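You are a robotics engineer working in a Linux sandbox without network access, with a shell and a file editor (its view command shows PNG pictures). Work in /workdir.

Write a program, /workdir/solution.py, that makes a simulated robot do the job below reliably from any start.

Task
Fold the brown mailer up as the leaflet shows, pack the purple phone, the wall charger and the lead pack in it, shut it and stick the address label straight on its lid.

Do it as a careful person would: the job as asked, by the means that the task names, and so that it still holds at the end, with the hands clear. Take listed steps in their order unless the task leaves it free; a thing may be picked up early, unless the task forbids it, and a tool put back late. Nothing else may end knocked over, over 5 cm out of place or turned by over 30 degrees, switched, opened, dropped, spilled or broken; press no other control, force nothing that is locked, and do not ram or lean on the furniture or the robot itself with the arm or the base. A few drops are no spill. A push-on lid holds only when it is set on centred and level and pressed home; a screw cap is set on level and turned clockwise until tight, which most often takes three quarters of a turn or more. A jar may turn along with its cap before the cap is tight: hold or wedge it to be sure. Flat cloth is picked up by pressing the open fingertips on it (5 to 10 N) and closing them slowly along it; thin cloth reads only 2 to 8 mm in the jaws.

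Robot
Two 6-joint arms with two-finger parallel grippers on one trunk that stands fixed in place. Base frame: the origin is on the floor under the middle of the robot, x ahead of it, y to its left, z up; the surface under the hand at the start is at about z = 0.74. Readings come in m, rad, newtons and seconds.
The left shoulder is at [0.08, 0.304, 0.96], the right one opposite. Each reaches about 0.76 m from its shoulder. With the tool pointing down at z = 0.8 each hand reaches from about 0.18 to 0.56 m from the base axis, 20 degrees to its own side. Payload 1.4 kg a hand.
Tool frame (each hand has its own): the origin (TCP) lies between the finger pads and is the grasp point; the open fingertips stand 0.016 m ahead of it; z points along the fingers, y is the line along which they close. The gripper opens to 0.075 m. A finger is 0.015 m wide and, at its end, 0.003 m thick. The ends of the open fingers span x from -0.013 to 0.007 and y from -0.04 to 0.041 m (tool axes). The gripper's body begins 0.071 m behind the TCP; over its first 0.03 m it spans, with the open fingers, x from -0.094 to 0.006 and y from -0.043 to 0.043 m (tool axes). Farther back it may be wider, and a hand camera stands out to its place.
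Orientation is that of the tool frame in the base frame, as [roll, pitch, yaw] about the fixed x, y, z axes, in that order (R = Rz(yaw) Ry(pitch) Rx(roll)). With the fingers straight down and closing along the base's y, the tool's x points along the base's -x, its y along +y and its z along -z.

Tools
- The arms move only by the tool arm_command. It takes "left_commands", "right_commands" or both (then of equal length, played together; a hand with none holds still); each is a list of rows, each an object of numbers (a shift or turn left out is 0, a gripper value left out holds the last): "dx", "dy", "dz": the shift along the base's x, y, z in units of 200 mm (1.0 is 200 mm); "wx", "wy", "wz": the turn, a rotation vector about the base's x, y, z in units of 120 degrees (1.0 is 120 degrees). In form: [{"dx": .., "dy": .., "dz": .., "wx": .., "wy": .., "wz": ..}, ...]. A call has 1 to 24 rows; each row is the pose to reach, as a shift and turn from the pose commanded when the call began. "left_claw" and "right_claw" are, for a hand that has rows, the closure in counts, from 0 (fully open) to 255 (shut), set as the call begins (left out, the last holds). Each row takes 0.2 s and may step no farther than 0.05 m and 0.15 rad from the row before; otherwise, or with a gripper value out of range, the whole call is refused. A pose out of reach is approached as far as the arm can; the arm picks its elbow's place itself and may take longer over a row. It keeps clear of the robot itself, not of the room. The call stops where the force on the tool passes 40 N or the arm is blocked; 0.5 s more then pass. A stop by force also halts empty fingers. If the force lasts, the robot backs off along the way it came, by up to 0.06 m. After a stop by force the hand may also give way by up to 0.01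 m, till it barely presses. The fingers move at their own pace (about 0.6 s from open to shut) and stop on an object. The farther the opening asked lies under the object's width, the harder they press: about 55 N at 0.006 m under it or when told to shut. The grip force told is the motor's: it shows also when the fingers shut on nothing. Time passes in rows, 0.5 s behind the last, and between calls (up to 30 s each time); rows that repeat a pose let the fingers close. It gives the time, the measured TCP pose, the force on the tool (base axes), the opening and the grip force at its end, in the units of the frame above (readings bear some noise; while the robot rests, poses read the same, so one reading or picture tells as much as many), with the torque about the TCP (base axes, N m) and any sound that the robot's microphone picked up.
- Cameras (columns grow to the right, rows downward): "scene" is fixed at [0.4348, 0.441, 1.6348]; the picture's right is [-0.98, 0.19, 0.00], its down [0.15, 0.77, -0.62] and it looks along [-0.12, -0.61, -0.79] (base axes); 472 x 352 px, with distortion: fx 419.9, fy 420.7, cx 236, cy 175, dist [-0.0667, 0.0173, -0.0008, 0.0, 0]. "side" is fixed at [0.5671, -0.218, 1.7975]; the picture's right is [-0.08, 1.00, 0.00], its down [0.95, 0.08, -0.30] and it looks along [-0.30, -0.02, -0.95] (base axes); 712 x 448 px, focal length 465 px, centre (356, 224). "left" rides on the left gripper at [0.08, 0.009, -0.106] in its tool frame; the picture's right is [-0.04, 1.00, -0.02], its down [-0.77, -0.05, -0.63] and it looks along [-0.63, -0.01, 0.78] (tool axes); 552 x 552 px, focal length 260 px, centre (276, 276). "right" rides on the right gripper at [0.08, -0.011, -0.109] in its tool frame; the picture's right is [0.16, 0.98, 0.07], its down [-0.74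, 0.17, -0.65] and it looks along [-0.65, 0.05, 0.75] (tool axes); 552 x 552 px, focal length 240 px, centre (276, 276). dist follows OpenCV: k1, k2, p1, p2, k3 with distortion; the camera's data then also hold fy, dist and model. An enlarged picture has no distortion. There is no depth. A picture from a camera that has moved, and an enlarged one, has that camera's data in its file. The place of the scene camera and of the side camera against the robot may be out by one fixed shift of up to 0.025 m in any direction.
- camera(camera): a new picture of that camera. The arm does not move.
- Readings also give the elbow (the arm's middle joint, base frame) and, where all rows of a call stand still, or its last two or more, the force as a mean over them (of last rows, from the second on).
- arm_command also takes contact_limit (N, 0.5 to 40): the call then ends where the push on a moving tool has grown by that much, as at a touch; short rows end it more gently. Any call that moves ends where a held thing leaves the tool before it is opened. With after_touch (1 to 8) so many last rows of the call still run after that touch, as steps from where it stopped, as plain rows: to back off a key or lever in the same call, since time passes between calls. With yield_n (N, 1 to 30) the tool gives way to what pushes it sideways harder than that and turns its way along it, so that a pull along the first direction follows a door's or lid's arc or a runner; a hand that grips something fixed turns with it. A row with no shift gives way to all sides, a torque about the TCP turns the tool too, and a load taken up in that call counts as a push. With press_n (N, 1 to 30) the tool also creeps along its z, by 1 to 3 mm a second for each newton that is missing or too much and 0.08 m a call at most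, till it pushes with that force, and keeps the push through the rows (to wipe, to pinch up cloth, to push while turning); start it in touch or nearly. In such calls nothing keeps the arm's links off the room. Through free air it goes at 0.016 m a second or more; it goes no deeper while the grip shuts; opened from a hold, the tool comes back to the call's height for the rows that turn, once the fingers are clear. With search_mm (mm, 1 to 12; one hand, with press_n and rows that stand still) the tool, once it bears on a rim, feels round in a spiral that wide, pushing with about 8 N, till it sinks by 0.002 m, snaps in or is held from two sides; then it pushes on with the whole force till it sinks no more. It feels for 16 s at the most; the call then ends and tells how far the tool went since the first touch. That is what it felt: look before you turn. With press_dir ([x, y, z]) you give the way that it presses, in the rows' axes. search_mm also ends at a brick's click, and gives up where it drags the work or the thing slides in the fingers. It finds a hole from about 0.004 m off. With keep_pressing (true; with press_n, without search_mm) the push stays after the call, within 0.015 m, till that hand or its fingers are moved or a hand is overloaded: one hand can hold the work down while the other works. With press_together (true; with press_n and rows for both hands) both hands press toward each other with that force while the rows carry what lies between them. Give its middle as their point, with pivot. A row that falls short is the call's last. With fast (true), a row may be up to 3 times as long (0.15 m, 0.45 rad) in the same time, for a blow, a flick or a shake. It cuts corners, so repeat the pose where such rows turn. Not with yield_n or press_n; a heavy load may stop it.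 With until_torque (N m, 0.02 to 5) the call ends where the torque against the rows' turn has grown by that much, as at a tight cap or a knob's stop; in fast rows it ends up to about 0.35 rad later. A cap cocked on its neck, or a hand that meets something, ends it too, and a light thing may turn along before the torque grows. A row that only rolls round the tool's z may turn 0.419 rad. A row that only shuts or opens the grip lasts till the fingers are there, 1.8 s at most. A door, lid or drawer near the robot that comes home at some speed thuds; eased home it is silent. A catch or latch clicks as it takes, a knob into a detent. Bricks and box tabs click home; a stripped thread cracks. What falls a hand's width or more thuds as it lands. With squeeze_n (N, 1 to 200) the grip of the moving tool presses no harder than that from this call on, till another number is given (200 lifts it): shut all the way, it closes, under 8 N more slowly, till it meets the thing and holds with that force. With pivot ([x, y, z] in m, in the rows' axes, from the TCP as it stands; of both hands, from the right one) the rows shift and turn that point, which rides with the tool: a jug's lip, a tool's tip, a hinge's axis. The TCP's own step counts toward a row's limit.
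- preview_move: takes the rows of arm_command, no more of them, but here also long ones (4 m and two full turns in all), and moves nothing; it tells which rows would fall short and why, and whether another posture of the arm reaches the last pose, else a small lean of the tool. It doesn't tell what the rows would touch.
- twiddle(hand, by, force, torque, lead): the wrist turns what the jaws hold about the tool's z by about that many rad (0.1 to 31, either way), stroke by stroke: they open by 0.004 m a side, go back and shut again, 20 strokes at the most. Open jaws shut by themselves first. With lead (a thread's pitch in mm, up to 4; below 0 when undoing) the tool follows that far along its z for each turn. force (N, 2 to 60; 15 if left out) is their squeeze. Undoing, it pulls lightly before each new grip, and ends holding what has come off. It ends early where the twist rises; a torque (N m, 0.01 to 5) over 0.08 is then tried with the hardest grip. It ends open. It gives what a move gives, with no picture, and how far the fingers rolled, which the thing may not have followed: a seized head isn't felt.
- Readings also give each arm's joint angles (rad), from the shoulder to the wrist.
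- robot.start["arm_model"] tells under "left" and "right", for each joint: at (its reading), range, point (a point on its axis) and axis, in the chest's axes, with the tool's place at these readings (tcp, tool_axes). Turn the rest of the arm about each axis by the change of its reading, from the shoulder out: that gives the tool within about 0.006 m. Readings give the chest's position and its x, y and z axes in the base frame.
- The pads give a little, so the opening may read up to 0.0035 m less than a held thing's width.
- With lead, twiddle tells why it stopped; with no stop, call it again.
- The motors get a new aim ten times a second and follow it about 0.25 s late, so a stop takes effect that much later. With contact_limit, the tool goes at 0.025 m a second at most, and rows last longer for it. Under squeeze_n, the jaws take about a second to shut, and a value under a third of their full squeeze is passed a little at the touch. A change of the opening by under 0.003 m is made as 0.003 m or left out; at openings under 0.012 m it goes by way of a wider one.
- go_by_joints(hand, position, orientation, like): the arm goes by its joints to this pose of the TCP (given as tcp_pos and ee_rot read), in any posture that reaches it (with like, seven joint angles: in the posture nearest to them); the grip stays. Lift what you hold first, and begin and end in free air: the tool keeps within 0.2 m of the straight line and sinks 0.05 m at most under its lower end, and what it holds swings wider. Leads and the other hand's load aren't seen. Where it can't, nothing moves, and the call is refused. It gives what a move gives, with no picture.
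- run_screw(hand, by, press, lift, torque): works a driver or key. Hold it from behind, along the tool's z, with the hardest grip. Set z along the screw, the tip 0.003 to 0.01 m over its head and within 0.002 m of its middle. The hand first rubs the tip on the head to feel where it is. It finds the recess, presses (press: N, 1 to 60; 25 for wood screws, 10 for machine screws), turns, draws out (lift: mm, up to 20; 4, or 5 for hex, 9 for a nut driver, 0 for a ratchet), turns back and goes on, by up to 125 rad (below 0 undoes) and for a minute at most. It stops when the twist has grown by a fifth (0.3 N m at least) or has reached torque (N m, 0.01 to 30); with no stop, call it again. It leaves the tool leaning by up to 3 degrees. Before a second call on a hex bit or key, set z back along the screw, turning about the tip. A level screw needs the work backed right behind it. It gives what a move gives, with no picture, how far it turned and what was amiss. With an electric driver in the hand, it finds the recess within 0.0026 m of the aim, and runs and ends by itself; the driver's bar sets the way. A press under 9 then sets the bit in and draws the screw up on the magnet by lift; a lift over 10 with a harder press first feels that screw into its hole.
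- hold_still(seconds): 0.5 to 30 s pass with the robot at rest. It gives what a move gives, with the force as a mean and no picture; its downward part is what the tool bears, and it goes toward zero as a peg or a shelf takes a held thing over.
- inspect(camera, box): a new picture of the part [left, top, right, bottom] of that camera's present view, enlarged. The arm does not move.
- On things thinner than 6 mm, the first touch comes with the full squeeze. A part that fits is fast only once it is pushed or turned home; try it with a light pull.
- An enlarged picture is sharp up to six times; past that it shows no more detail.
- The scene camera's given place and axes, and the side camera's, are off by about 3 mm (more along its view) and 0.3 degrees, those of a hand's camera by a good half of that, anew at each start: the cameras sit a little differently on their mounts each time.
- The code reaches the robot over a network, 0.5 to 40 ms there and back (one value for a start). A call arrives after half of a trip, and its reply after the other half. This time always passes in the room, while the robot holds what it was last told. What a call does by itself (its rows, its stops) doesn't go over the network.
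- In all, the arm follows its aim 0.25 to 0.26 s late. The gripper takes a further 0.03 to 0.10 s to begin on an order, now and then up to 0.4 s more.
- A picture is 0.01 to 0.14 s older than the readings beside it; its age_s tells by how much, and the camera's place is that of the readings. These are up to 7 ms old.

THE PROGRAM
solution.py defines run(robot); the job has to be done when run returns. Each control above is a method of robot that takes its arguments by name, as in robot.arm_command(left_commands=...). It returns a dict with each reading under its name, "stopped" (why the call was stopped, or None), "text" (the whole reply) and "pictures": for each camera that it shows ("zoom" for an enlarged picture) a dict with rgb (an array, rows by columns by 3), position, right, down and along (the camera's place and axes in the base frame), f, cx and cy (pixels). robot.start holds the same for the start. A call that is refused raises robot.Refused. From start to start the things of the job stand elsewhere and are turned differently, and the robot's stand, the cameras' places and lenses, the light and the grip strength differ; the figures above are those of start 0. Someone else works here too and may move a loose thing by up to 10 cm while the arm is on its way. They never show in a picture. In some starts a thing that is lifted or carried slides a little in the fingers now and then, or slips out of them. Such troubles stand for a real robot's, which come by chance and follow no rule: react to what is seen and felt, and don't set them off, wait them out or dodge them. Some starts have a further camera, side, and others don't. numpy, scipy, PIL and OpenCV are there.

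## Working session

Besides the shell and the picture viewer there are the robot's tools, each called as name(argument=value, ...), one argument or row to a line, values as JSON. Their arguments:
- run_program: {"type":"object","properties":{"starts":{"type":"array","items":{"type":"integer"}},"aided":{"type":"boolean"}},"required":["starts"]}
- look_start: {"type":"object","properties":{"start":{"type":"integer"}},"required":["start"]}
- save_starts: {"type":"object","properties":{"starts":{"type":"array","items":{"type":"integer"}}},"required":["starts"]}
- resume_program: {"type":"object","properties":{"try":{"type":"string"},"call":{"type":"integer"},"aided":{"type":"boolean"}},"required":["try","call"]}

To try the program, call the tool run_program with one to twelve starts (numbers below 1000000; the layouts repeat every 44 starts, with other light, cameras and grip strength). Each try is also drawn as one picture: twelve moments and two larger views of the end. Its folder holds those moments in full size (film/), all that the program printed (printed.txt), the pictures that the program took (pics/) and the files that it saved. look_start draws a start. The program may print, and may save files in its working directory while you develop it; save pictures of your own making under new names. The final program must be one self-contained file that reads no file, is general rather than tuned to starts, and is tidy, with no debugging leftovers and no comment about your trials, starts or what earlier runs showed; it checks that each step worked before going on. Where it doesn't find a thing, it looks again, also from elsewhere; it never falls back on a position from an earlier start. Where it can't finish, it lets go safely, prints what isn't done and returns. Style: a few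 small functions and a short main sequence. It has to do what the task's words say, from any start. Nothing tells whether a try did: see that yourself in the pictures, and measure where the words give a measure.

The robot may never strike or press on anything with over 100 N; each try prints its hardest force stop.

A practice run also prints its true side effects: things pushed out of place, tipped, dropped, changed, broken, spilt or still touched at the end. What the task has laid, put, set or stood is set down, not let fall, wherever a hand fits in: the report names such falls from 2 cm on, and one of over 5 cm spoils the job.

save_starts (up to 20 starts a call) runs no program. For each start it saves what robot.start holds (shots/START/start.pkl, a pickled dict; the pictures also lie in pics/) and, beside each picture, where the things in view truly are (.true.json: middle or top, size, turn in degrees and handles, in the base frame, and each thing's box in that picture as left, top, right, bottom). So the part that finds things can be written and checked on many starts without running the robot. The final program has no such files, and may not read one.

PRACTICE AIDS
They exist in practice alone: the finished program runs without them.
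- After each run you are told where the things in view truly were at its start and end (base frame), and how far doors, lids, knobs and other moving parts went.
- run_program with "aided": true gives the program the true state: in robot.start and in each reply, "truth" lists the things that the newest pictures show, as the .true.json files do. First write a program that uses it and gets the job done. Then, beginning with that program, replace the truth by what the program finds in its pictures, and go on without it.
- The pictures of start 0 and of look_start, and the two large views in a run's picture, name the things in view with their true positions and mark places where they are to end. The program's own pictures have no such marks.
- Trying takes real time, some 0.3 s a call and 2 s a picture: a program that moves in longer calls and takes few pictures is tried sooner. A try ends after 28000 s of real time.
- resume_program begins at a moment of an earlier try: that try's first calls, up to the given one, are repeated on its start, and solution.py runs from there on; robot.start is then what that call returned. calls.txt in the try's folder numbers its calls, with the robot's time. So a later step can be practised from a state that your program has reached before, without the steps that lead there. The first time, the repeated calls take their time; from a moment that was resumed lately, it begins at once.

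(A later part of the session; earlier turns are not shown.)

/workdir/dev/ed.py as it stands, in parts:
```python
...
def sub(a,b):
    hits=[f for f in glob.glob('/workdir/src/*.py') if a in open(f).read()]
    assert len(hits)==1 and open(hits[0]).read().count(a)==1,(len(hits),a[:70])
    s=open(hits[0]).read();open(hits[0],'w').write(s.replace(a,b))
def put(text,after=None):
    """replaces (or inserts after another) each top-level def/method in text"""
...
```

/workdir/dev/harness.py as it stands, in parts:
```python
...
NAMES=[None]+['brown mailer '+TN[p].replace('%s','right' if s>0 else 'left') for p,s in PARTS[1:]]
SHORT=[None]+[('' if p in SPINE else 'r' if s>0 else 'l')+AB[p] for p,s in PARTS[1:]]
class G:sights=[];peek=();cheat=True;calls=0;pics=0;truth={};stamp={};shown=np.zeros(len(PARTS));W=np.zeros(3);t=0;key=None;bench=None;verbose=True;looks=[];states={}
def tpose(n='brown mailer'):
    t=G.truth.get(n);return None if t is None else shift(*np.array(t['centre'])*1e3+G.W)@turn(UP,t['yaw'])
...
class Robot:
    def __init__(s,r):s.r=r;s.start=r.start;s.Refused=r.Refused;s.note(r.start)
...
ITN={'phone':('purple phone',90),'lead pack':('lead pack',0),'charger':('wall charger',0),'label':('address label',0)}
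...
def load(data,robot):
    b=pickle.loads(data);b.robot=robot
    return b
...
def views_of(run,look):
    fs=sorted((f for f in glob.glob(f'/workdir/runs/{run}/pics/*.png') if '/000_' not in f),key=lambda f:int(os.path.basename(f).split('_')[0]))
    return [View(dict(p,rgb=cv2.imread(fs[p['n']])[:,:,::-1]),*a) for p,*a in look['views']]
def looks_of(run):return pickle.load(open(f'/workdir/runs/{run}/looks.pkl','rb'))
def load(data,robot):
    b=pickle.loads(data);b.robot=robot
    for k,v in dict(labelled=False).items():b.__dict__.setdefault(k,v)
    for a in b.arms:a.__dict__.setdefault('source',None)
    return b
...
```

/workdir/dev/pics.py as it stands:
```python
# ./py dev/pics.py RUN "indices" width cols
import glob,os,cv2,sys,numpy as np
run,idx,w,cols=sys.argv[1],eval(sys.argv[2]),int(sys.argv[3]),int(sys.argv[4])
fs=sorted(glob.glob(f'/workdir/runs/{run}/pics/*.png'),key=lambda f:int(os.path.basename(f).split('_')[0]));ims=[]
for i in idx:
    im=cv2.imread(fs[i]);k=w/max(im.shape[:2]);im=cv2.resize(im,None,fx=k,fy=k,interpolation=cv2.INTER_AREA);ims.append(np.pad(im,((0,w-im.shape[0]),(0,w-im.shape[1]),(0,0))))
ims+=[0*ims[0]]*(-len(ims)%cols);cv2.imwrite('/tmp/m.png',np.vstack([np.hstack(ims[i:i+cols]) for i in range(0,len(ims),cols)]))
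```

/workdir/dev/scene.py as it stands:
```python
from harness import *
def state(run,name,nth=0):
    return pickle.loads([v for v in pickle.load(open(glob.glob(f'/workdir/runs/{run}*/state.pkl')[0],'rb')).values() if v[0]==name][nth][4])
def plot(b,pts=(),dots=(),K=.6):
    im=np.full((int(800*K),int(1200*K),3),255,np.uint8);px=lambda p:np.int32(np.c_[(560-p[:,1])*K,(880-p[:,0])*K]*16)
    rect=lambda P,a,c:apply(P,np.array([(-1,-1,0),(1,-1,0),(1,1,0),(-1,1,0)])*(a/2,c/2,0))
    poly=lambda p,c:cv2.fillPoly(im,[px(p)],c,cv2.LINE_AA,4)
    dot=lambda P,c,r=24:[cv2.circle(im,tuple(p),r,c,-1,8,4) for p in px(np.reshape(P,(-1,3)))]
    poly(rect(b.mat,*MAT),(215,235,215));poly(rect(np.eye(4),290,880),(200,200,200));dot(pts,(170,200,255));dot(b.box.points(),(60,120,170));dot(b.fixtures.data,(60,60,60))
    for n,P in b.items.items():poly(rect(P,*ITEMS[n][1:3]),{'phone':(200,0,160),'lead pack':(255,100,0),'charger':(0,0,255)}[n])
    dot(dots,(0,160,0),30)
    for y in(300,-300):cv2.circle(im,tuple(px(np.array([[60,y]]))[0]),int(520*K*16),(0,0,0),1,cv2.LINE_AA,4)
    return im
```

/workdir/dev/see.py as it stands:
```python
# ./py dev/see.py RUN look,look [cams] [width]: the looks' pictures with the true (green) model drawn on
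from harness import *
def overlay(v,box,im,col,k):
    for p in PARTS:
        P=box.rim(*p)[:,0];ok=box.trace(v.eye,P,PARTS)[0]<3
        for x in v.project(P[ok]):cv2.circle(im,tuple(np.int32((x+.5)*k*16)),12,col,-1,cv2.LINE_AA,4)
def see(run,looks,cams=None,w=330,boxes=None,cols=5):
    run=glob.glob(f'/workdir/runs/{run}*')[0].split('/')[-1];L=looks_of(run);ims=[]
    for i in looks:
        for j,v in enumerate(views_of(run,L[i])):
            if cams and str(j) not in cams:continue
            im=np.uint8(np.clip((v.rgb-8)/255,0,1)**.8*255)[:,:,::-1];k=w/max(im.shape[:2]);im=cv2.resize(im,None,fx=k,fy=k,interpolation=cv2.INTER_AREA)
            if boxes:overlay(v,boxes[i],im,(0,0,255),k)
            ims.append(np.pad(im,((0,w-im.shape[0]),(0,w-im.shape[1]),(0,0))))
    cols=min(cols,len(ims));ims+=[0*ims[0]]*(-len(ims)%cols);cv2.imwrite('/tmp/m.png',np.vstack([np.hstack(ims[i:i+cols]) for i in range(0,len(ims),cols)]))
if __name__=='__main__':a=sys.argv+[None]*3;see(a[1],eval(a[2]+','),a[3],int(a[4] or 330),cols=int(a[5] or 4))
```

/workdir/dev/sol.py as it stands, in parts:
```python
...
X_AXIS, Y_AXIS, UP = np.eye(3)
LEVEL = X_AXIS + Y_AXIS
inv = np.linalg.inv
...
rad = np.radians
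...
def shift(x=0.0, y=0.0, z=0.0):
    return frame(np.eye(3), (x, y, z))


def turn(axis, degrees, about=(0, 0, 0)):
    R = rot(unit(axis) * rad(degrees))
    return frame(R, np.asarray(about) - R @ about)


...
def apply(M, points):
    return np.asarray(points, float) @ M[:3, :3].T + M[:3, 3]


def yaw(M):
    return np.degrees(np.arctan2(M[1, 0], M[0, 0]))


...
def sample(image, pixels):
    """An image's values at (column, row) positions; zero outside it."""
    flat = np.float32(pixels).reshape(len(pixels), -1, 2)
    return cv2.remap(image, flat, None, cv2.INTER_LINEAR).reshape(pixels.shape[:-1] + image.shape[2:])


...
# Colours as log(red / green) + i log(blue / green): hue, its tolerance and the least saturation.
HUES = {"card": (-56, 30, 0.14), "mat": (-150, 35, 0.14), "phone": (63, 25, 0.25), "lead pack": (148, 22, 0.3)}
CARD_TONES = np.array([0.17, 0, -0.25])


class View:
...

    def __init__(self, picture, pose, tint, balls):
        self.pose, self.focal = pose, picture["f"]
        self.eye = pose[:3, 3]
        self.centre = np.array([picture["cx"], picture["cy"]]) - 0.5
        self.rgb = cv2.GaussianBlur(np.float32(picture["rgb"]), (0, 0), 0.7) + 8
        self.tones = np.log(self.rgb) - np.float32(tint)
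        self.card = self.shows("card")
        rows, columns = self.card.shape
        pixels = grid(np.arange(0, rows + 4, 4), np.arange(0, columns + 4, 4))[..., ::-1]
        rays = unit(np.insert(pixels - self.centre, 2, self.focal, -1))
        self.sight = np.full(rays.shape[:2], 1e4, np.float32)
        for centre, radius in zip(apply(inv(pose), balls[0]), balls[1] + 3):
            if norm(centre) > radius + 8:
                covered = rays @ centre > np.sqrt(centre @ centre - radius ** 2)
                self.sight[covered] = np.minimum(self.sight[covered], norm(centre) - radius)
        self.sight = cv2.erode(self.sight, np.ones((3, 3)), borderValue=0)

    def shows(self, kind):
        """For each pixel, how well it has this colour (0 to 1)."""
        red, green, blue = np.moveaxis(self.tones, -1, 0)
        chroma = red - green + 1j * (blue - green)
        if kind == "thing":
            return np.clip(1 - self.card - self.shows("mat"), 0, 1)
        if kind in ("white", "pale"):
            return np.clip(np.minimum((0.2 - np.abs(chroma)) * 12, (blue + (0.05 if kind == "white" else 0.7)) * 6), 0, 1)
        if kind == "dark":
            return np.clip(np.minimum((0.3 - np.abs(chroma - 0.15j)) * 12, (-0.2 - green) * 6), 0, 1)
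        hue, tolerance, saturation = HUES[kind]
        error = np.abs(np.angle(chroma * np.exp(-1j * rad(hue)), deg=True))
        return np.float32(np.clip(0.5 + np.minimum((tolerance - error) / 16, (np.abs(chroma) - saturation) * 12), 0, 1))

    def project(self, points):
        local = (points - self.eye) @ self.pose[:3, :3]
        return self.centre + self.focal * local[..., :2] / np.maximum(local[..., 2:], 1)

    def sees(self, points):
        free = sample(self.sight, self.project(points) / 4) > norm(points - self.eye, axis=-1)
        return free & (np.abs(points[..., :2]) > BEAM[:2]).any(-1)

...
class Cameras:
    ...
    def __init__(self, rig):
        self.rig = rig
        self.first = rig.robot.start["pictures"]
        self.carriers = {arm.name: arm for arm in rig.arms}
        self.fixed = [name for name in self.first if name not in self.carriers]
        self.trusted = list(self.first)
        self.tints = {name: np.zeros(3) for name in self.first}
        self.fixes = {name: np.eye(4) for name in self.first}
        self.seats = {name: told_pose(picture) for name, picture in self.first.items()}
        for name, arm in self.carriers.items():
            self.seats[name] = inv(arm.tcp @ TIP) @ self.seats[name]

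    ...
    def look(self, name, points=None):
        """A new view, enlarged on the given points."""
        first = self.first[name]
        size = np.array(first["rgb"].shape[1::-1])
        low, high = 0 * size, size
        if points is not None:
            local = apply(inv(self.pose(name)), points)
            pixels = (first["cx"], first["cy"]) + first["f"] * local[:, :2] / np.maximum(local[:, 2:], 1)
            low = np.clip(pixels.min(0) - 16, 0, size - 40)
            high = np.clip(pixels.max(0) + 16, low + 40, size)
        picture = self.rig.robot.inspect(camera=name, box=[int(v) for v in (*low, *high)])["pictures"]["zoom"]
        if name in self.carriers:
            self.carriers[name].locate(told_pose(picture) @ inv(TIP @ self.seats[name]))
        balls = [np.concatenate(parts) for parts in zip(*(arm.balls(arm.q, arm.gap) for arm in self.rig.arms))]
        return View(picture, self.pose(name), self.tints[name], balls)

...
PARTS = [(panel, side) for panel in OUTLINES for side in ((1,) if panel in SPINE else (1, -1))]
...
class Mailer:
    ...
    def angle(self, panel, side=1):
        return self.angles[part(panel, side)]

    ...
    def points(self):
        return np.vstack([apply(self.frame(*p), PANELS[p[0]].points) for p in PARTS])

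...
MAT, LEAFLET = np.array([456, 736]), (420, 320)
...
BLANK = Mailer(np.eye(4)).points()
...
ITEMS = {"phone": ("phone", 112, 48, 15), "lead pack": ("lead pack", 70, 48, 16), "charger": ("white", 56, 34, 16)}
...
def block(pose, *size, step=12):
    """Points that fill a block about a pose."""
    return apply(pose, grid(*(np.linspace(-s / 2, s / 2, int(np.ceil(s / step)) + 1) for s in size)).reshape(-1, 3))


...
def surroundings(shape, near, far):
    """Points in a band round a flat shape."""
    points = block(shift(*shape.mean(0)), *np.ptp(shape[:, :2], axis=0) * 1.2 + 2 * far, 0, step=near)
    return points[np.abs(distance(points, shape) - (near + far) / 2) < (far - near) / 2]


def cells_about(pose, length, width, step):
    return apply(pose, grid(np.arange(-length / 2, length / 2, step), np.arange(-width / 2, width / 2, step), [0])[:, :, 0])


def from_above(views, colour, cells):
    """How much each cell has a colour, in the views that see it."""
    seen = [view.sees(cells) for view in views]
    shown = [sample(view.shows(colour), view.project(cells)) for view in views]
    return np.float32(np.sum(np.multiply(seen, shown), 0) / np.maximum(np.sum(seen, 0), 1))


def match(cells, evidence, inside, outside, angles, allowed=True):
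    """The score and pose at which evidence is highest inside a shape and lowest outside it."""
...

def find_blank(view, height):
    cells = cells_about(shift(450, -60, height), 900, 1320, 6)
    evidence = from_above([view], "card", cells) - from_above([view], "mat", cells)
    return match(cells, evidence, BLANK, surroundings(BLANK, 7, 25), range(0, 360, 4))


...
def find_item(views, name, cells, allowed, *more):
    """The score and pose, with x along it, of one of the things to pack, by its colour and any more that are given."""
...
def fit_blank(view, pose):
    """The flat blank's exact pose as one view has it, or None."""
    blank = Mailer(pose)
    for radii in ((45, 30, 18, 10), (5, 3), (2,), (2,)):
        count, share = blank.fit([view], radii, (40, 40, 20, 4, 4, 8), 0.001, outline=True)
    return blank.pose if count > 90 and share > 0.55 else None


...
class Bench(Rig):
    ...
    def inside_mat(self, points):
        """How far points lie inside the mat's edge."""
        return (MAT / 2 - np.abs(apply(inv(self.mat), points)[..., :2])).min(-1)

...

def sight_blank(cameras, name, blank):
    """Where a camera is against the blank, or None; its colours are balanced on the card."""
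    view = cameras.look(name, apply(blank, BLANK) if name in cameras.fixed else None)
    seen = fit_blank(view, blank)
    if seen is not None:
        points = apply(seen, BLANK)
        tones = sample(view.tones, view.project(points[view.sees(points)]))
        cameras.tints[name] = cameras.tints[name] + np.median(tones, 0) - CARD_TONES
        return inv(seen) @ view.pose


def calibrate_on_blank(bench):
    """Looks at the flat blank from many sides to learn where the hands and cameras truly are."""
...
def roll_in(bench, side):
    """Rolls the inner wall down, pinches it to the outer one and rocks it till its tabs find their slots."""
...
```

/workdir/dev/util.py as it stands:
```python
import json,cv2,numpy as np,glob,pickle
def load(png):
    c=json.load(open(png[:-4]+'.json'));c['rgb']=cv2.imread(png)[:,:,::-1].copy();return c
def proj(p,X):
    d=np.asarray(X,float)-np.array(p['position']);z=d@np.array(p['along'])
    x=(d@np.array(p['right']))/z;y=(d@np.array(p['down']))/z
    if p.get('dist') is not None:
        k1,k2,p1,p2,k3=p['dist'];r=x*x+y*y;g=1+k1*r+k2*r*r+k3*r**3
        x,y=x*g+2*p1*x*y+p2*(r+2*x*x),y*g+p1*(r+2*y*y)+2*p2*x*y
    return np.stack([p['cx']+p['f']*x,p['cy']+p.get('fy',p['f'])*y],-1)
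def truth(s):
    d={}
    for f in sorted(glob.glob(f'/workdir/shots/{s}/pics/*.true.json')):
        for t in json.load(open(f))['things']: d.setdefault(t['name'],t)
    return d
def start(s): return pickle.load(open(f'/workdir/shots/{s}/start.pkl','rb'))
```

```bash
cd /workdir && cat > dev/rolls.py <<'E'
import glob,re,sys
for f in sorted(glob.glob(f'/workdir/runs/{sys.argv[1]}*/log.txt')):
    s={};o='';last=None
    for l in open(f):
        for k,v in re.findall(r'(\w+)=(-?\d+)',l):s[k]=v
        m=re.search(r'/(roll_in(8|9|10|11|13)|click_in8) .*\|([lr]) g(\d+).* p(\S+) (\S+) (\S+)',l)
        if m:
            h=m.group(3)
            if h!=last and o:print(o);o=''
            if not o:o=f"{f.split('/')[-2].replace('_start','/')} {h} F{s.get('F')} B{s.get('B')} "
            last=h
            if m.group(2)!='8' or int(m.group(4))<20:o+=f"{'c' if 'click' in m.group(1) else ''}{s.get(h+'t')}/{s.get(h+'i')}"+(f"@{m.group(5).strip('-')}" if m.group(2)=='10' else '')+' '
    if o:print(o)
E
./py dev/rolls.py '10[2-7]' | cut -c1-150; ./show Mailer | head -5; sed -n 1,40p src/4_mailer.py
```

```text
102/90 l F87 B68 79/90 83/96 83/96 88/92@88 88/92 88/92 
102/90 r F91 B87 76/98 73/106 73/106 81/99@89 84/95 84/95 c88/91 
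102/95 l F86 B68 85/84 73/106 73/106 81/99@90 81/96 84/96 c89/91 
102/95 r F91 B86 84/84 84/95 84/95 88/95@90 88/93 88/93 
104/101 l F86 B68 89/78 84/95 84/95 88/92@89 88/92 88/92 
104/101 r F91 B87 73/106 73/106 73/106 78/103@90 84/96 84/96 c89/90 
104/107 l F88 B70 79/91 83/97 83/97 83/97@89 83/94 83/94 c88/91 
104/107 r F91 B87 87/81 87/95 87/95 87/92@90 87/92 87/92 
104/118 l F88 B71 84/84 73/105 73/105 81/99@87 81/99 81/99 c88/91 
104/118 r F91 B87 88/80 73/106 73/106 81/99@93 85/94 85/94 c88/91 
104/98 l F88 B70 86/84 83/97 85/97 88/92@89 88/92 88/92 
104/98 r F88 B87 84/84 74/105 71/109 80/101@90 84/95 84/95 c88/91 
105/106 l F85 B70 79/91 83/97 83/97 87/93@88 87/93 87/93 
105/106 r F91 B86 83/86 74/105 74/108 78/103@91 84/96 84/96 c89/90 
105/118 l F85 B70 84/84 74/104 71/109 80/100@88 80/100 80/100 c86/93 c86/93 c89/90 
105/221 l F88 B69 81/89 81/98 81/98 88/93@91 88/93 88/93 
105/221 r F91 B86 76/98 84/95 84/95 88/95@88 88/95 88/95 
105/227 l F89 B68 84/85 84/96 84/96 84/96@89 88/92 88/92 
105/227 r F89 B86 89/78 86/94 86/94 89/94@89 89/91 89/91 
105/233 l F85 B70 84/84 73/105 70/110 79/102@89 79/102 79/102 c88/91 
105/233 r F91 B86 80/91 84/95 84/95 88/92@88 88/92 88/92 
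105/88 l F87 B70 85/84 85/96 85/96 85/93@89 85/93 85/93 
105/88 r F91 B86 85/85 85/95 85/95 88/95@91 88/92 88/92 
107/310 l F89 B70 78/91 84/96 84/96 88/92@88 88/92 88/92 
107/310 r F89 B86 86/84 73/106 73/106 80/101@90 84/95 84/95 c89/91 
107/317 l F88 B69 78/92 74/104 70/110 76/105@90 76/105 76/105 c76/105 c76/105 c76/105 c76/105 c76/105 c76/105 c76/105 c76/105 c76/102 c76/102 c76/102 
107/317 r F91 B86 73/105 84/96 84/96 88/93@88 88/93 88/93 
107/318 l F88 B69 83/86 74/104 71/109 80/100@90 80/97 80/97 c86/93 c86/93 
107/318 r F91 B86 83/86 74/105 74/105 81/99@89 85/94 85/94 c90/90 
107/326 l F86 B70 86/82 74/104 70/110 80/101@89 82/97 82/97 c88/91 
107/326 r F91 B86 73/105 73/105 73/108 77/104@91 81/98 81/98 c89/91 
107/333 l F88 B70 86/82 86/95 86/95 86/95@91 86/95 86/95 
107/333 r F91 B87 73/105 73/105 73/105 76/105@89 82/97 82/97 c89/90 
107/338 l F86 B71 84/85 74/105 74/109 74/106@89 74/106 74/106 c74/106 c74/106 c74/106 c74/106 
# ---------------------------------------------------------------- the mailer
# Its own axes: x to the right, y toward the lid, z up from the table. The flat blank's right
# half is described (side 1); the left half (side -1) is its mirror image.

MID = 0.8
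HINGES = {"front": ("base", -X_AXIS, (0, -56)), "back": ("base", X_AXIS, (0, 56)),
          "lid": ("back", X_AXIS, (0, 118)), "tuck": ("lid", X_AXIS, (0, 227.7)),
          "front_ear": ("front", -Y_AXIS, (88.4, 0)), "back_ear": ("back", -Y_AXIS, (88.4, 0)),
          "wing": ("lid", -Y_AXIS, (82.4, 0)), "outer": ("base", -Y_AXIS, (90.7, 0)),
          "top": ("outer", -Y_AXIS, (152.8, 0)), "inner": ("top", -Y_AXIS, (157.5, 0))}
EAR = [(88.4, 58), (136, 58), (140, 62), (140, 100.3), (115, 114.5), (88.4, 116)]
OUTLINES = {"base": [(90.7, -56), (90.7, 56)],
            "front": [(2, -106.7), (5.3, -108), (9.3, -112), (11, -117.6), (88.4, -117.6), (88.4, -56)],
            "back": [(88.4, 56), (88.4, 118)],
            "lid": [(82.4, 118), (82.4, 227.7)],
            "tuck": [(78.3, 227.7), (78.3, 262), (76.7, 270.4), (71.9, 277.6), (64.7, 282.3), (56.3, 284)],
            "front_ear": [(x, -y) for x, y in EAR[::-1]],
            "back_ear": EAR,
            "wing": [(82.4, 120.4), (91, 121.3), (98.5, 124.2), (108.7, 131.2), (119.6, 142.3), (128, 153),
                     (136, 165.8), (136, 203.4), (82.4, 222.6)],
            "outer": [(90.7, -56.8), (152.8, -56.8), (152.8, 56.8), (90.7, 56.8)],
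            "top": [(152.8, -53.7), (157.5, -53.5), (157.5, 53.5), (152.8, 53.7)],
            "inner": [(157.5, -53.5), (217.4, -50.5), (217.4, -41), (219.4, -38.5), (219.4, -21), (217.4, -18.5),
                      (217.4, 18.5), (219.4, 21), (219.4, 38.5), (217.4, 41), (217.4, 50.5), (157.5, 53.5)]}
SPINE = ("base", "front", "back", "lid", "tuck")
SIDE_WALL = ("front_ear", "back_ear", "outer", "top", "inner")
PARTS = [(panel, side) for panel in OUTLINES for side in ((1,) if panel in SPINE else (1, -1))]
CORNER = np.array([-225, -125])


def part(panel, side=1):
    return PARTS.index((panel, 1 if panel in SPINE else side))


def lineage(panel):
    """The hinges from the base out to a panel."""
    return [] if panel == "base" else lineage(HINGES[panel][0]) + [panel]


def fold(panel, *degrees):
```

```bash
cd /workdir && ./last 317 596 692 107 | grep -E 'click|=|TROUBLE' | cut -c1-130 | head -40; ./py - <<'E'
from harness import *
for run,i in(('107_start317',52),('107_start338',43)):
    L=looks_of(run)
    for j in (i,i+1,i+2):
        l=L[j];print(run,j,{SHORT[k]:l['truth'][NAMES[k]]['now'] for k in range(1,len(PARTS)) if NAMES[k] in l['fresh'] and SHORT[k][0]!='r'})
E
./py dev/see.py 107_start317 52 0123 420 4
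```

```text
#596 let_go4 go lo=52 |r g20/0 f0 0 1 p239 -120 274
== #596 raise_front_wall t809 [383 1 -84] 
== #596 raise_back_wall t809 [383 1 -84] 
#622 catch_side6 go lbe=84 |l g56/0 f1 1 -1 p-145 -2 89
#624 catch_side8 lfe=100 lbe=95 lo=91 li=56 |l g56/1 f3 2 -3 p-65 -4 62
#629 steer5 [376 39 -84] lfe=88 lbe=88 lo=81 |l g56/0 f1 1 -2 p-72 -3 55|r g2/57 f-1 0 -2 p54 -59 47
#635 hold_back_4 [377 34 -84] lo=76 |r g30/0 f0 0 0 p49 -61 47
#665 roll_in8 lo=85 lt=61 li=66 |l g50/0 f0 2 -3 p-72 -2 41
#666 roll_in8 [377 34 -84] lt=65 li=77 |l g50/0 f0 1 -2 p-75 -3 24
#667 roll_in8 [379 35 -85] lo=88 lt=71 li=80 |l g35/0 f0 2 -2 p-76 -5 23
#668 roll_in8 [379 35 -86] lt=77 li=83 |l g25/0 f0 2 -2 p-81 -5 22
#669 roll_in8 [379 34 -85] lt=81 li=89 |l g18/1 f0 0 -1 p-85 -4 22
#670 roll_in8 [380 33 -85] lt=75 li=102 |l g10/0 f0 -1 1 p-88 -3 24
#671 roll_in9 lt=71 li=109 |l g7/7 f0 0 -1 p-88 -3 24
#672 roll_in10 lt=80 li=100 |l g9/7 f0 1 -6 p-90 -3 23
#673 roll_in11 [381 35 -87] li=98 |l g13/0 f0 0 0 p-87 -11 20
#683 click_in6 |l g0/40 f0 0 0 p-87 -10 68
#684 click_in7 rbe=-3 lt=86 li=94 |l g0/41 f0 0 -8 p-87 -13 62
#685 click_in8 |l g0/41 f0 0 0 p-85 -9 90
#687 click_in6 |l g0/41 f0 0 -1 p-87 0 72
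 ! heard: click, click
#688 click_in7 lt=88 |l g0/41 f0 1 -10 p-88 -4 61
#689 click_in8 |l g0/40 f0 0 0 p-86 2 90
== #692 fold_left_side t914 [381 35 -87] 
107_start317 52 {'lfe': 89.5, 'lbe': 89.5, 'lw': -7.2, 'lo': 89.7, 'lt': 73.2, 'li': 105.6}
107_start317 53 {'L': 0.1, 'T': 0.0, 'lfe': 89.5, 'lbe': 89.5, 'lw': -7.2, 'lo': 89.6, 'lt': 73.4, 'li': 104.5}
107_start317 54 {'L': 0.1, 'T': 0.0, 'lfe': 89.5, 'lbe': 89.5, 'lw': -7.2, 'lo': 89.6, 'lt': 73.4, 'li': 104.5}
107_start338 43 {'lfe': 89.5, 'lbe': 89.5, 'lw': -8.0, 'lo': 89.6, 'lt': 73.4, 'li': 104.7}
107_start338 44 {'F': 85.6, 'L': 0.4, 'T': 0.1, 'lfe': 89.5, 'lw': -8.0, 'lo': 89.6, 'lt': 73.6, 'li': 104.1}
107_start338 45 {'F': 85.6, 'L': 0.4, 'T': 0.1, 'lfe': 89.5, 'lw': -8.0, 'lo': 89.6, 'lt': 73.6, 'li': 104.1}
```

View /tmp/m.png

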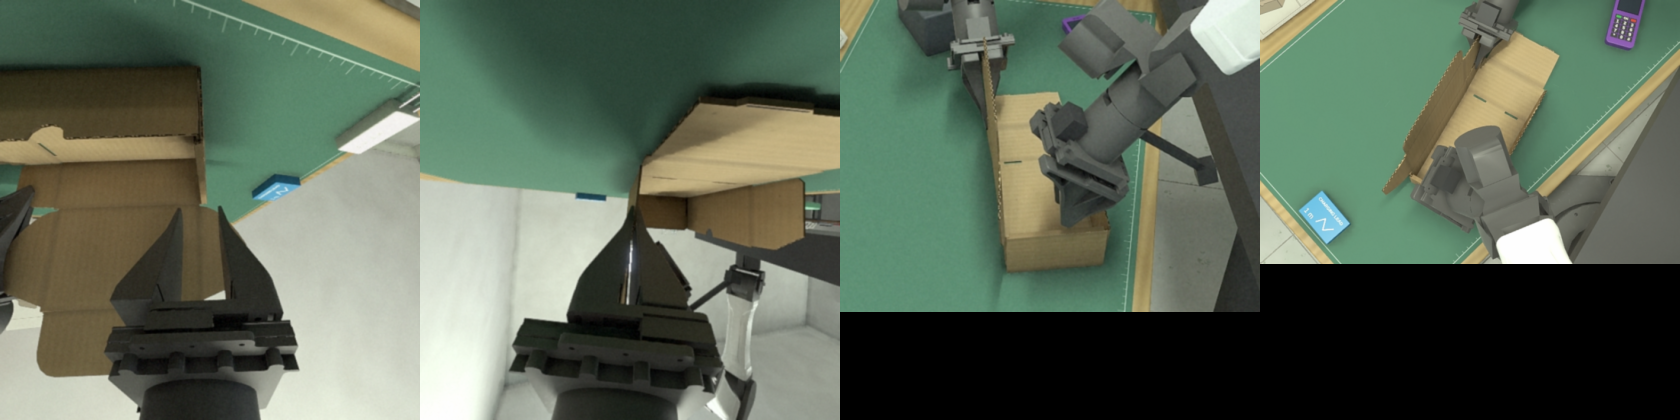

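```bash
cd /workdir && grep 'ITEM.*lead' runs/107_start338/log.txt | head -5; ./py dev/pics.py 107_start348 "[12,13,14,17,21,22,23,26]" 330 4; ./py - <<'E'
from harness import *
c,s,b,si=pickle.load(open(sorted(glob.glob('/workdir/runs/107_start348/cal4*.pkl'))[0],'rb'))
print([a.name[0] for a,_,_ in s],[(x[0][0]['n'],x[2] is not None) for x in si],c.tints)
E
```

```text
#66 ITEM7 lead  0.42 e0 -12 -85
#401 ITEM48 lead  0.33 e0 5 -1
#401 ITEM49 lead  0.39 e0 5 -1
#407 ITEM53 lead  0.27 e3 -12 -88
#407 ITEM54 lead  0.32 e0 5 -1
['l', 'l', 'l', 'l', 'l', 'l', 'l', 'l', 'l'] [(4, False), (5, True), (8, True), (9, True), (10, True), (11, True), (12, True), (13, True), (14, True), (15, True), (16, True), (17, False), (18, False), (19, False), (20, False), (21, False), (22, False), (23, False), (24, False), (25, False)] {'scene': array([0., 0., 0.]), 'right': array([0., 0., 0.]), 'left': array([5. , 5.1, 5.2]), 'side': array([5.2, 5.3, 5.4])}
```

View /tmp/m.png

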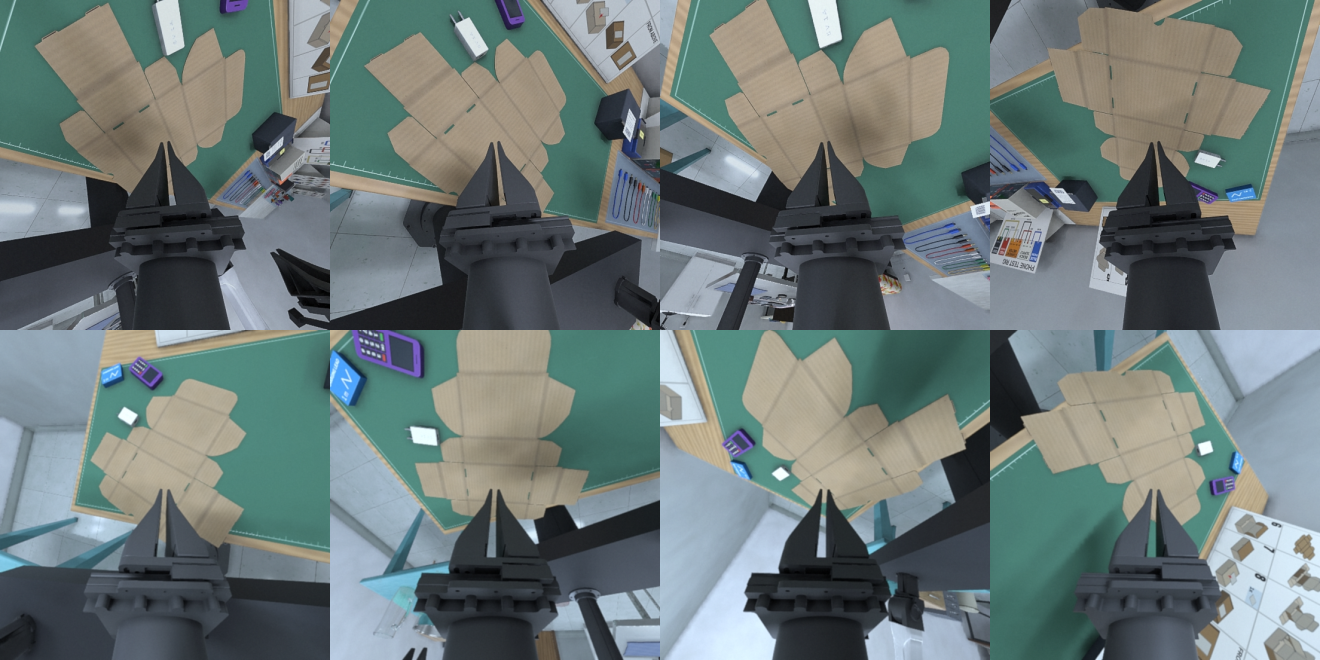

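```bash
cd /workdir && ./py - <<'E'
from harness import *
run='107_start338';L=looks_of(run);l=L[7];V=views_of(run,l);t=l['truth']['lead pack'];T=shift(*np.array(t['centre'])*1e3+l['W'])@turn(UP,t['yaw'])
c=cells_about(T@shift(z=8),150,150,1);rows=[]
for v in V:
    rgb=np.uint8(np.clip(sample(v.rgb,v.project(c))-8,0,255))[...,::-1];m=sample(v.shows('lead pack'),v.project(c));s=v.sees(c)
    rows.append(np.vstack([rgb,np.uint8(np.dstack([m,m,np.maximum(m,.5*~s)])*255)]))
cv2.imwrite('/tmp/m.png',np.hstack(rows))
E
cat runs/10[4-7]*/log.txt | grep -E 'ITEM' | awk '{print $3,$4}' | sort | awk '{a[$1]=a[$1]" "$2} END{for(k in a){n=split(a[k],v," ");print k,n,v[1],v[2],v[3],v[int(n*.1)],v[int(n*.25)],v[int(n/2)],v[n]}}'
```

```text
phone 128 0.35 0.35 0.35 0.37 0.45 0.51 0.65
lead 137 0.07 0.27 0.27 0.30 0.32 0.64 0.83
charg 272 -0.00 0.00 0.00 0.40 0.58 0.74 0.95
```

View /tmp/m.png

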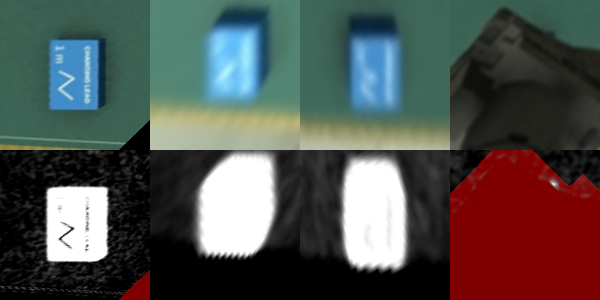

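```bash
cd /workdir && ./py - <<'E'
from harness import *
import harness;harness.keep=lambda *a,**k:0
from scene import state
run='107_start338';L=looks_of(run);l=L[7];V=views_of(run,l);t=l['truth']['lead pack'];T=shift(*np.array(t['centre'])*1e3+l['W'])@turn(UP,t['yaw'])
b=state(run,'find_items');print(T[:3,3],b.table,b.inside_mat(T[:3,3]),b.mat[:2,3],yaw(b.mat),l['pose'][:3,3],len(V))
c=cells_about(T,150,150,1)
cv2.imwrite('/tmp/m.png',np.uint8(255*np.hstack([np.minimum(from_above(V,k,c-6*UP),from_above(V,k,c+6*UP)) for k in('lead pack','thing')]+[sample(v.shows('thing'),v.project(c)) for v in V])))
E
```

```text
Traceback (most recent call last):
  File "<stdin>", line 5, in <module>
  File "/workdir/dev/scene.py", line 3, in state
    return pickle.loads([v for v in pickle.load(open(glob.glob(f'/workdir/runs/{run}*/state.pkl')[0],'rb')).values() if v[0]==name][nth][4])
                        ~~~~~~~~~~~~~~~~~~~~~~~~~~~~~~~~~~~~~~~~~~~~~~~~~~~~~~~~~~~~~~~~~~~~~~~~~~~~~~~~~~~~~~~~~~~~~~~~~~~~~~~~~~~^^^^^
IndexError: list index out of range
```

View /tmp/m.png

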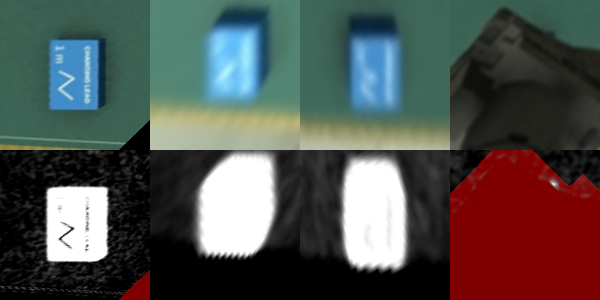

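```bash
cd /workdir && ./py - <<'E'
from harness import *
import harness;harness.keep=lambda *a,**k:0
from scene import state
run='107_start338';L=looks_of(run);l=L[7];V=views_of(run,l);t=l['truth']['lead pack'];T=shift(*np.array(t['centre'])*1e3+l['W'])@turn(UP,t['yaw'])
b=state(run,'plan_spots');print(T[:3,3],b.table,b.inside_mat(T[:3,3]),b.mat[:2,3],yaw(b.mat),l['pose'][:3,3],len(V))
c=cells_about(T,150,150,1)
cv2.imwrite('/tmp/m.png',np.uint8(255*np.hstack([np.minimum(from_above(V,k,c-6*UP),from_above(V,k,c+6*UP)) for k in('lead pack','thing')]+[sample(v.shows('thing'),v.project(c)) for v in V])))
E
```

```text
[388.4 435.8 750.2] 742.4476736389718 76.19680726332041 [400. 140.] 11.999999999987999 [383.7 447.3 750.4] 4
```

View /tmp/m.png

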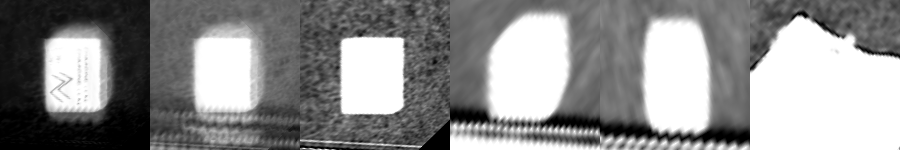

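```bash
cd /workdir && grep 'ITEM' runs/107_start338/log.txt | head -9; ./py - <<'E'
from harness import *
from scene import state
o=[]
for d in sorted(glob.glob('/workdir/runs/10[1-7]*/looks.pkl')):
    run=d.split('/')[-2];L=looks_of(run)
    try:b=state(run,'plan_spots')
    except Exception:continue
    l=[l for l in L if l['kind']=='item'][0];V=views_of(run,l);s=run[9:]
    for n in('mat','phone','lead pack'):
        if n=='mat':P=block(b.mat,*MAT-40,0)
        elif ITN[n][0] in l['truth']:t=l['truth'][ITN[n][0]];P=block(shift(*np.array(t['centre'])*1e3+l['W']+(0,0,8))@turn(UP,t['yaw']+ITN[n][1]),*ITEMS[n][1:3],0,step=3)
        s+=' |'
        for v in V:
            c=sample(v.tones,v.project(P[v.sees(P)])) if v.sees(P).sum()>30 else np.zeros((0,3));z=c[:,0]-c[:,1]+1j*(c[:,2]-c[:,1]);e=np.angle(z*np.exp(-1j*rad(HUES[n][0])),deg=True);k=(abs(e)<50)&(abs(z)>.25)
            if k.sum()>20:s+=f' {np.median(e[k]):.0f}'
    print(s)
E
```

```text
#66 ITEM6 phone 0.38 e-2 2 1
#66 ITEM7 lead  0.42 e0 -12 -85
#66 ITEM8 charg 0.61 e7 3 -2
#72 ITEM9 phone 0.37 e0 2 1
#401 ITEM47 phone 0.37 e4 1 -0
#401 ITEM48 lead  0.33 e0 5 -1
#401 ITEM49 lead  0.39 e0 5 -1
#401 ITEM50 charg 0.60 e8 2 -1
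#407 ITEM52 phone 0.38 e4 1 -0
48 | -15 -16 -16 -15 | 2 1 3 1 | 7 3 4 3
55 | 2 2 3 2 | 2 1 2 2 | 10 9 9
60 | -6 -5 13 -5 | -0 1 -11 -1 | -20 -16 -15
61 | -1 -3 -1 -1 | -3 -1 -4 -4 | 2 -4 1 -1
101 | -22 -24 -22 -22 | -1 3 -0 1 | -5 -7 -3 -7
107 | -3 -4 -4 -4 | 6 4 8 9 | -13 -6 -4
118 | -3 -4 -5 -5 | -2 7 7 2 | 3 2
88 | 2 -0 2 1 | -2 -1 -2 -2 | -9 -5 -4 -4
90 | 1 0 1 0 | -1 -2 2 -1 | 15 9 13 8
95 | -16 -16 -16 -16 | -0 -4 -2 2 | 4 3 7 2
101 | -22 -24 -22 -22 | -1 2 -1 1 | -5 -8 -3 -7
106 | 11 12 11 10 | -2 -3 -1 -1 | 6 -1 2 4
107 | -3 -4 -4 -4 | 6 4 8 10 | -13 -6 -4
118 | -3 -4 -5 -5 | -2 7 7 2 | 3 2
88 | 1 -0 1 1 | -1 -0 -2 -2 | -8 -5 -3 -4
98 | -1 -2 -1 -2 | -1 -0 2 | -4 -7 -4
106 | 11 12 11 10 | -3 -3 -2 -1 | 6 -1 2 4
118 | -3 -4 -5 -5 | -3 7 7 2 | 3 2
221 | 9 9 9 | -4 -4 | 12 11 9
227 | -13 -14 -14 | 4 2 3 | -6 -8 -7
233 | -1 -0 -0 | 5 8 5 | -2 -0 -1
88 | 2 -0 1 1 | -2 -0 -2 -2 | -9 -5 -4 -4
310 | 1 2 2 1 | 2 3 4 | 3 -3 7 5
315 | 3 3 3 3 | -2 -2 -1 -1 | 4 1 4 -3
317 | -13 -11 -10 -11 | 0 1 -2 2 | 4 8 1
318 | 8 8 8 8 | -2 -2 -1 | 3 1 12 2
326 | -7 -8 -7 -8 | -4 1 -0 -2 | 2 -3
333 | -8 -11 -11 -12 | 4 1 3 4 | -2 -8 -9 -7
338 | -32 -34 -34 -32 | 2 12 8 4 | -4 -3 -8
```

```bash
cd /workdir && ./py - <<'E'
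from harness import *
import harness;harness.keep=lambda *a,**k:0
from scene import state
run='107_start338';L=looks_of(run);l=L[7];V=views_of(run,l);G.truth=l['truth'];G.W=l['W'];T=tpose('lead pack');print(l['truth']['lead pack'])
b=state(run,'plan_spots')
for c in (cells_about(T,150,150,2),cells_about(b.mat,*MAT+300,3)*LEVEL+(b.table+8)*UP):
    sol.find_item(V,'lead pack',c,True,'thing');sol.find_item(V,'lead pack',c,True)
import json
print({tuple(t['size']) for f in glob.glob('/workdir/shots/*/pics/000_side.true.json') for t in (lambda j:j if isinstance(j,list) else j['things'])(json.load(open(f))) if t['name']=='lead pack'})
E
```

```text
{'name': 'lead pack', 'centre': [0.392, 0.44, 0.747], 'size': [0.07, 0.048, 0.016], 'yaw': 106.0, 'tilt': 0, 'foot_top_z': [0.739, 0.755]}
#0 ITEM-1 lead  0.42 e-2 11 -87
#0 ITEM-1 lead  0.50 e-2 11 -87
#0 ITEM-1 lead  0.42 e0 -12 -85
#0 ITEM-1 lead  0.50 e1 -12 -88
{(0.07, 0.048, 0.016)}
```

```bash
cd /workdir && ./py - <<'E'
from ed import *
sub('''HUES = {"card": (-56, 30, 0.14), "mat": (-150, 35, 0.14), "phone": (63, 25, 0.25), "lead pack": (148, 22, 0.3)}
CARD_TONES = np.array([0.17, 0, -0.25])
''','''HUES = {"card": (-56, 30, 0.14), "mat": (-158, 42, 0.14), "phone": (65, 27, 0.25), "lead pack": (142, 34, 0.3)}
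CARD_TONES = np.array([0.17, 0, -0.25])


def chroma_of(tones):
    return tones[..., 0] - tones[..., 1] + 1j * (tones[..., 2] - tones[..., 1])
''')
sub('''    def __init__(self, picture, pose, tint, balls):''','''    def __init__(self, picture, pose, palette, balls):''')
sub('''        self.tones = np.log(self.rgb) - np.float32(tint)
        self.card = self.shows("card")
        rows''','''        self.paint(*palette)
        rows''')
sub('''    def shows(self, kind):
        """For each pixel, how well it has this colour (0 to 1)."""
        red, green, blue = np.moveaxis(self.tones, -1, 0)
        chroma = red - green + 1j * (blue - green)
''','''    def paint(self, tint, mat):
        """Takes the camera's tint out, and notes the mat's colour if that is known."""
        self.tones, self.mat = np.log(self.rgb) - np.float32(tint), mat
        self.card = self.shows("card")

    def palette(self, card, mat):
        """The camera's tint and the mat's colour, from points on the card and on the mat."""
        card, mat = (np.median(sample(np.log(self.rgb), self.project(points)), 0) for points in (card, mat))
        return card - CARD_TONES, chroma_of(mat - card + CARD_TONES)

    def shows(self, kind):
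        """For each pixel, how well it has this colour (0 to 1)."""
        (_, green, blue), chroma = np.moveaxis(self.tones, -1, 0), chroma_of(self.tones)
''')
sub('''        hue, tolerance, saturation = HUES[kind]
        error = np.abs(np.angle(chroma * np.exp(-1j * rad(hue)), deg=True))
        return np.float32(np.clip(0.5 + np.minimum((tolerance - error) / 16, (np.abs(chroma) - saturation) * 12), 0, 1))
''','''        hue, tolerance, saturation = HUES[kind]
        if self.mat and kind == "mat":
            hue, tolerance = np.angle(self.mat, deg=True), 28
        error = np.abs(np.angle(chroma * np.exp(-1j * rad(hue)), deg=True))
        fit = np.minimum((tolerance - error) / 16, (np.abs(chroma) - saturation) * 12)
        if self.mat and kind == "lead pack":
            fit = np.minimum(fit, (np.abs(chroma - self.mat) - 0.27) * 8)
        return np.float32(np.clip(0.5 + fit, 0, 1))
''')
sub("self.tints = {name: np.zeros(3) for name in self.first}","self.palettes = {name: (np.zeros(3), None) for name in self.first}")
sub("self.tints[name], balls","self.palettes[name], balls")
put('''def sight_blank(cameras, name, blank):
    """Where a camera is against the blank, or None; its colours are balanced on the card."""
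    view = cameras.look(name, apply(blank, BLANK) if name in cameras.fixed else None)
    card, mat = (points[view.sees(points)] for points in (apply(blank, BLANK), apply(blank, ROUND_BLANK)))
    if min(len(card), len(mat)) < 100:
        return None
    view.paint(view.palette(card, mat)[0], None)
    seen = fit_blank(view, blank)
    if seen is not None:
        cameras.palettes[name] = view.palette(*(apply(seen @ inv(blank), points) for points in (card, mat)))
        return inv(seen) @ view.pose
''')
put('''def find_blank(view, height):
    cells = cells_about(shift(450, -60, height), 900, 1320, 6)
    evidence = sum(weight * from_above([view], kind, cells) for kind, weight in (("card", 1), ("thing", 0.3), ("mat", -1)))
    return match(cells, evidence, BLANK, ROUND_BLANK, range(0, 360, 4))
''')
sub('''def cells_about(''','''ROUND_BLANK = surroundings(BLANK, 7, 25)


def cells_about(''')
E
./build; cat dev/shotsurvey.py; cat >> dev/harness.py <<'E'
_views_of=views_of
def views_of(run,look):
    # older runs saved a bare tint
    look=dict(look,views=[(p,P,t if isinstance(t,tuple) else(t,None),b) for p,P,t,b in look['views']]);V=_views_of(run,look)
    for v in V:
        if v.mat is None:m=v.shows('mat')>.5;z=chroma_of(v.tones[m]);z=z[abs(z)>.25];v.mat=np.median(z.real)+1j*np.median(z.imag) if len(z)>99 else None
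    return V
E
```

```text
from sol import *
import util,pickle,sys
np.set_printoptions(precision=0,suppress=True,linewidth=200)
def shot(st):
    class Rb:
        start=util.start(st)
        def inspect(s,camera,box):
            p=dict(s.start['pictures'][camera])
            if p.get('dist') is not None:
                K=lambda fy:np.array([[p['f'],0,p['cx']-.5],[0,fy,p['cy']-.5],[0,0,1]]);p['rgb']=cv2.undistort(p['rgb'],K(p['fy']),np.array(p['dist']),None,K(p['f']))
            return dict(s.start,pictures={'zoom':p})
    b=Bench(Rb());T=util.truth(st);P=lambda n:shift(*np.array(T[n]['centre'])*1e3)@turn(UP,T[n]['yaw'])
    B=shift(z=-.8)@P('brown mailer');C=b.cameras;b.box=Mailer(B);b.table=B[2,3]
    for n in list(C.first):
        e=sight_blank(C,n,B)
        if e is None:C.trusted.remove(n)
        elif n in C.fixed:C.fixes[n]=inv(C.pose(n))@shift(*(B[:3,3]-(C.pose(n)@inv(e))[:3,3]))@C.pose(n)
        else:C.fixes[n]=inv(C.pose(n))@B@e
    return b,C.views(None),P
if __name__=='__main__':
  out={};S=[];old=pickle.load(open('/workdir/dev/mats.pkl','rb'))
  if old[0].shape!=(4,4):print(np.median([sorted(cv2.minAreaRect(np.float32(m))[1]) for m in old.values()],0))
  for st in range(44):
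    b,V,P=shot(st);o='';b.overview=lambda **k:list(V)
    import sol;m=sol.match;sc=[];sol.match=lambda *a:[r:=m(*a),sc.append(r[0])][0]
    try:map_room(b);find_items(b)
    except Trouble as e:o+=str(e)
    sol.match=m;S.append((sc+[0]*5)[:5])
    for n,t,d in(('phone','purple phone',90),('lead pack','lead pack',0),('charger','wall charger',0),('label','address label',0)):
        f=b.label if n=='label' else b.items.get(n)
        if f is not None:
            e=np.r_[apply(inv(P(t)),f[:3,3])[:2],(yaw(f)-yaw(P(t))-d+90)%180-90]
            if (np.abs(e)>(14,7,8)).any():o+=f' {n}:{e}'
    if o:print(st,o,np.array(sc)*100)
    out[st]=find_mat(V,b.table)[1]
  print(np.percentile(S,[0,10,50],axis=0)*100);pickle.dump(out,open('/workdir/dev/mats.pkl','wb'))
```

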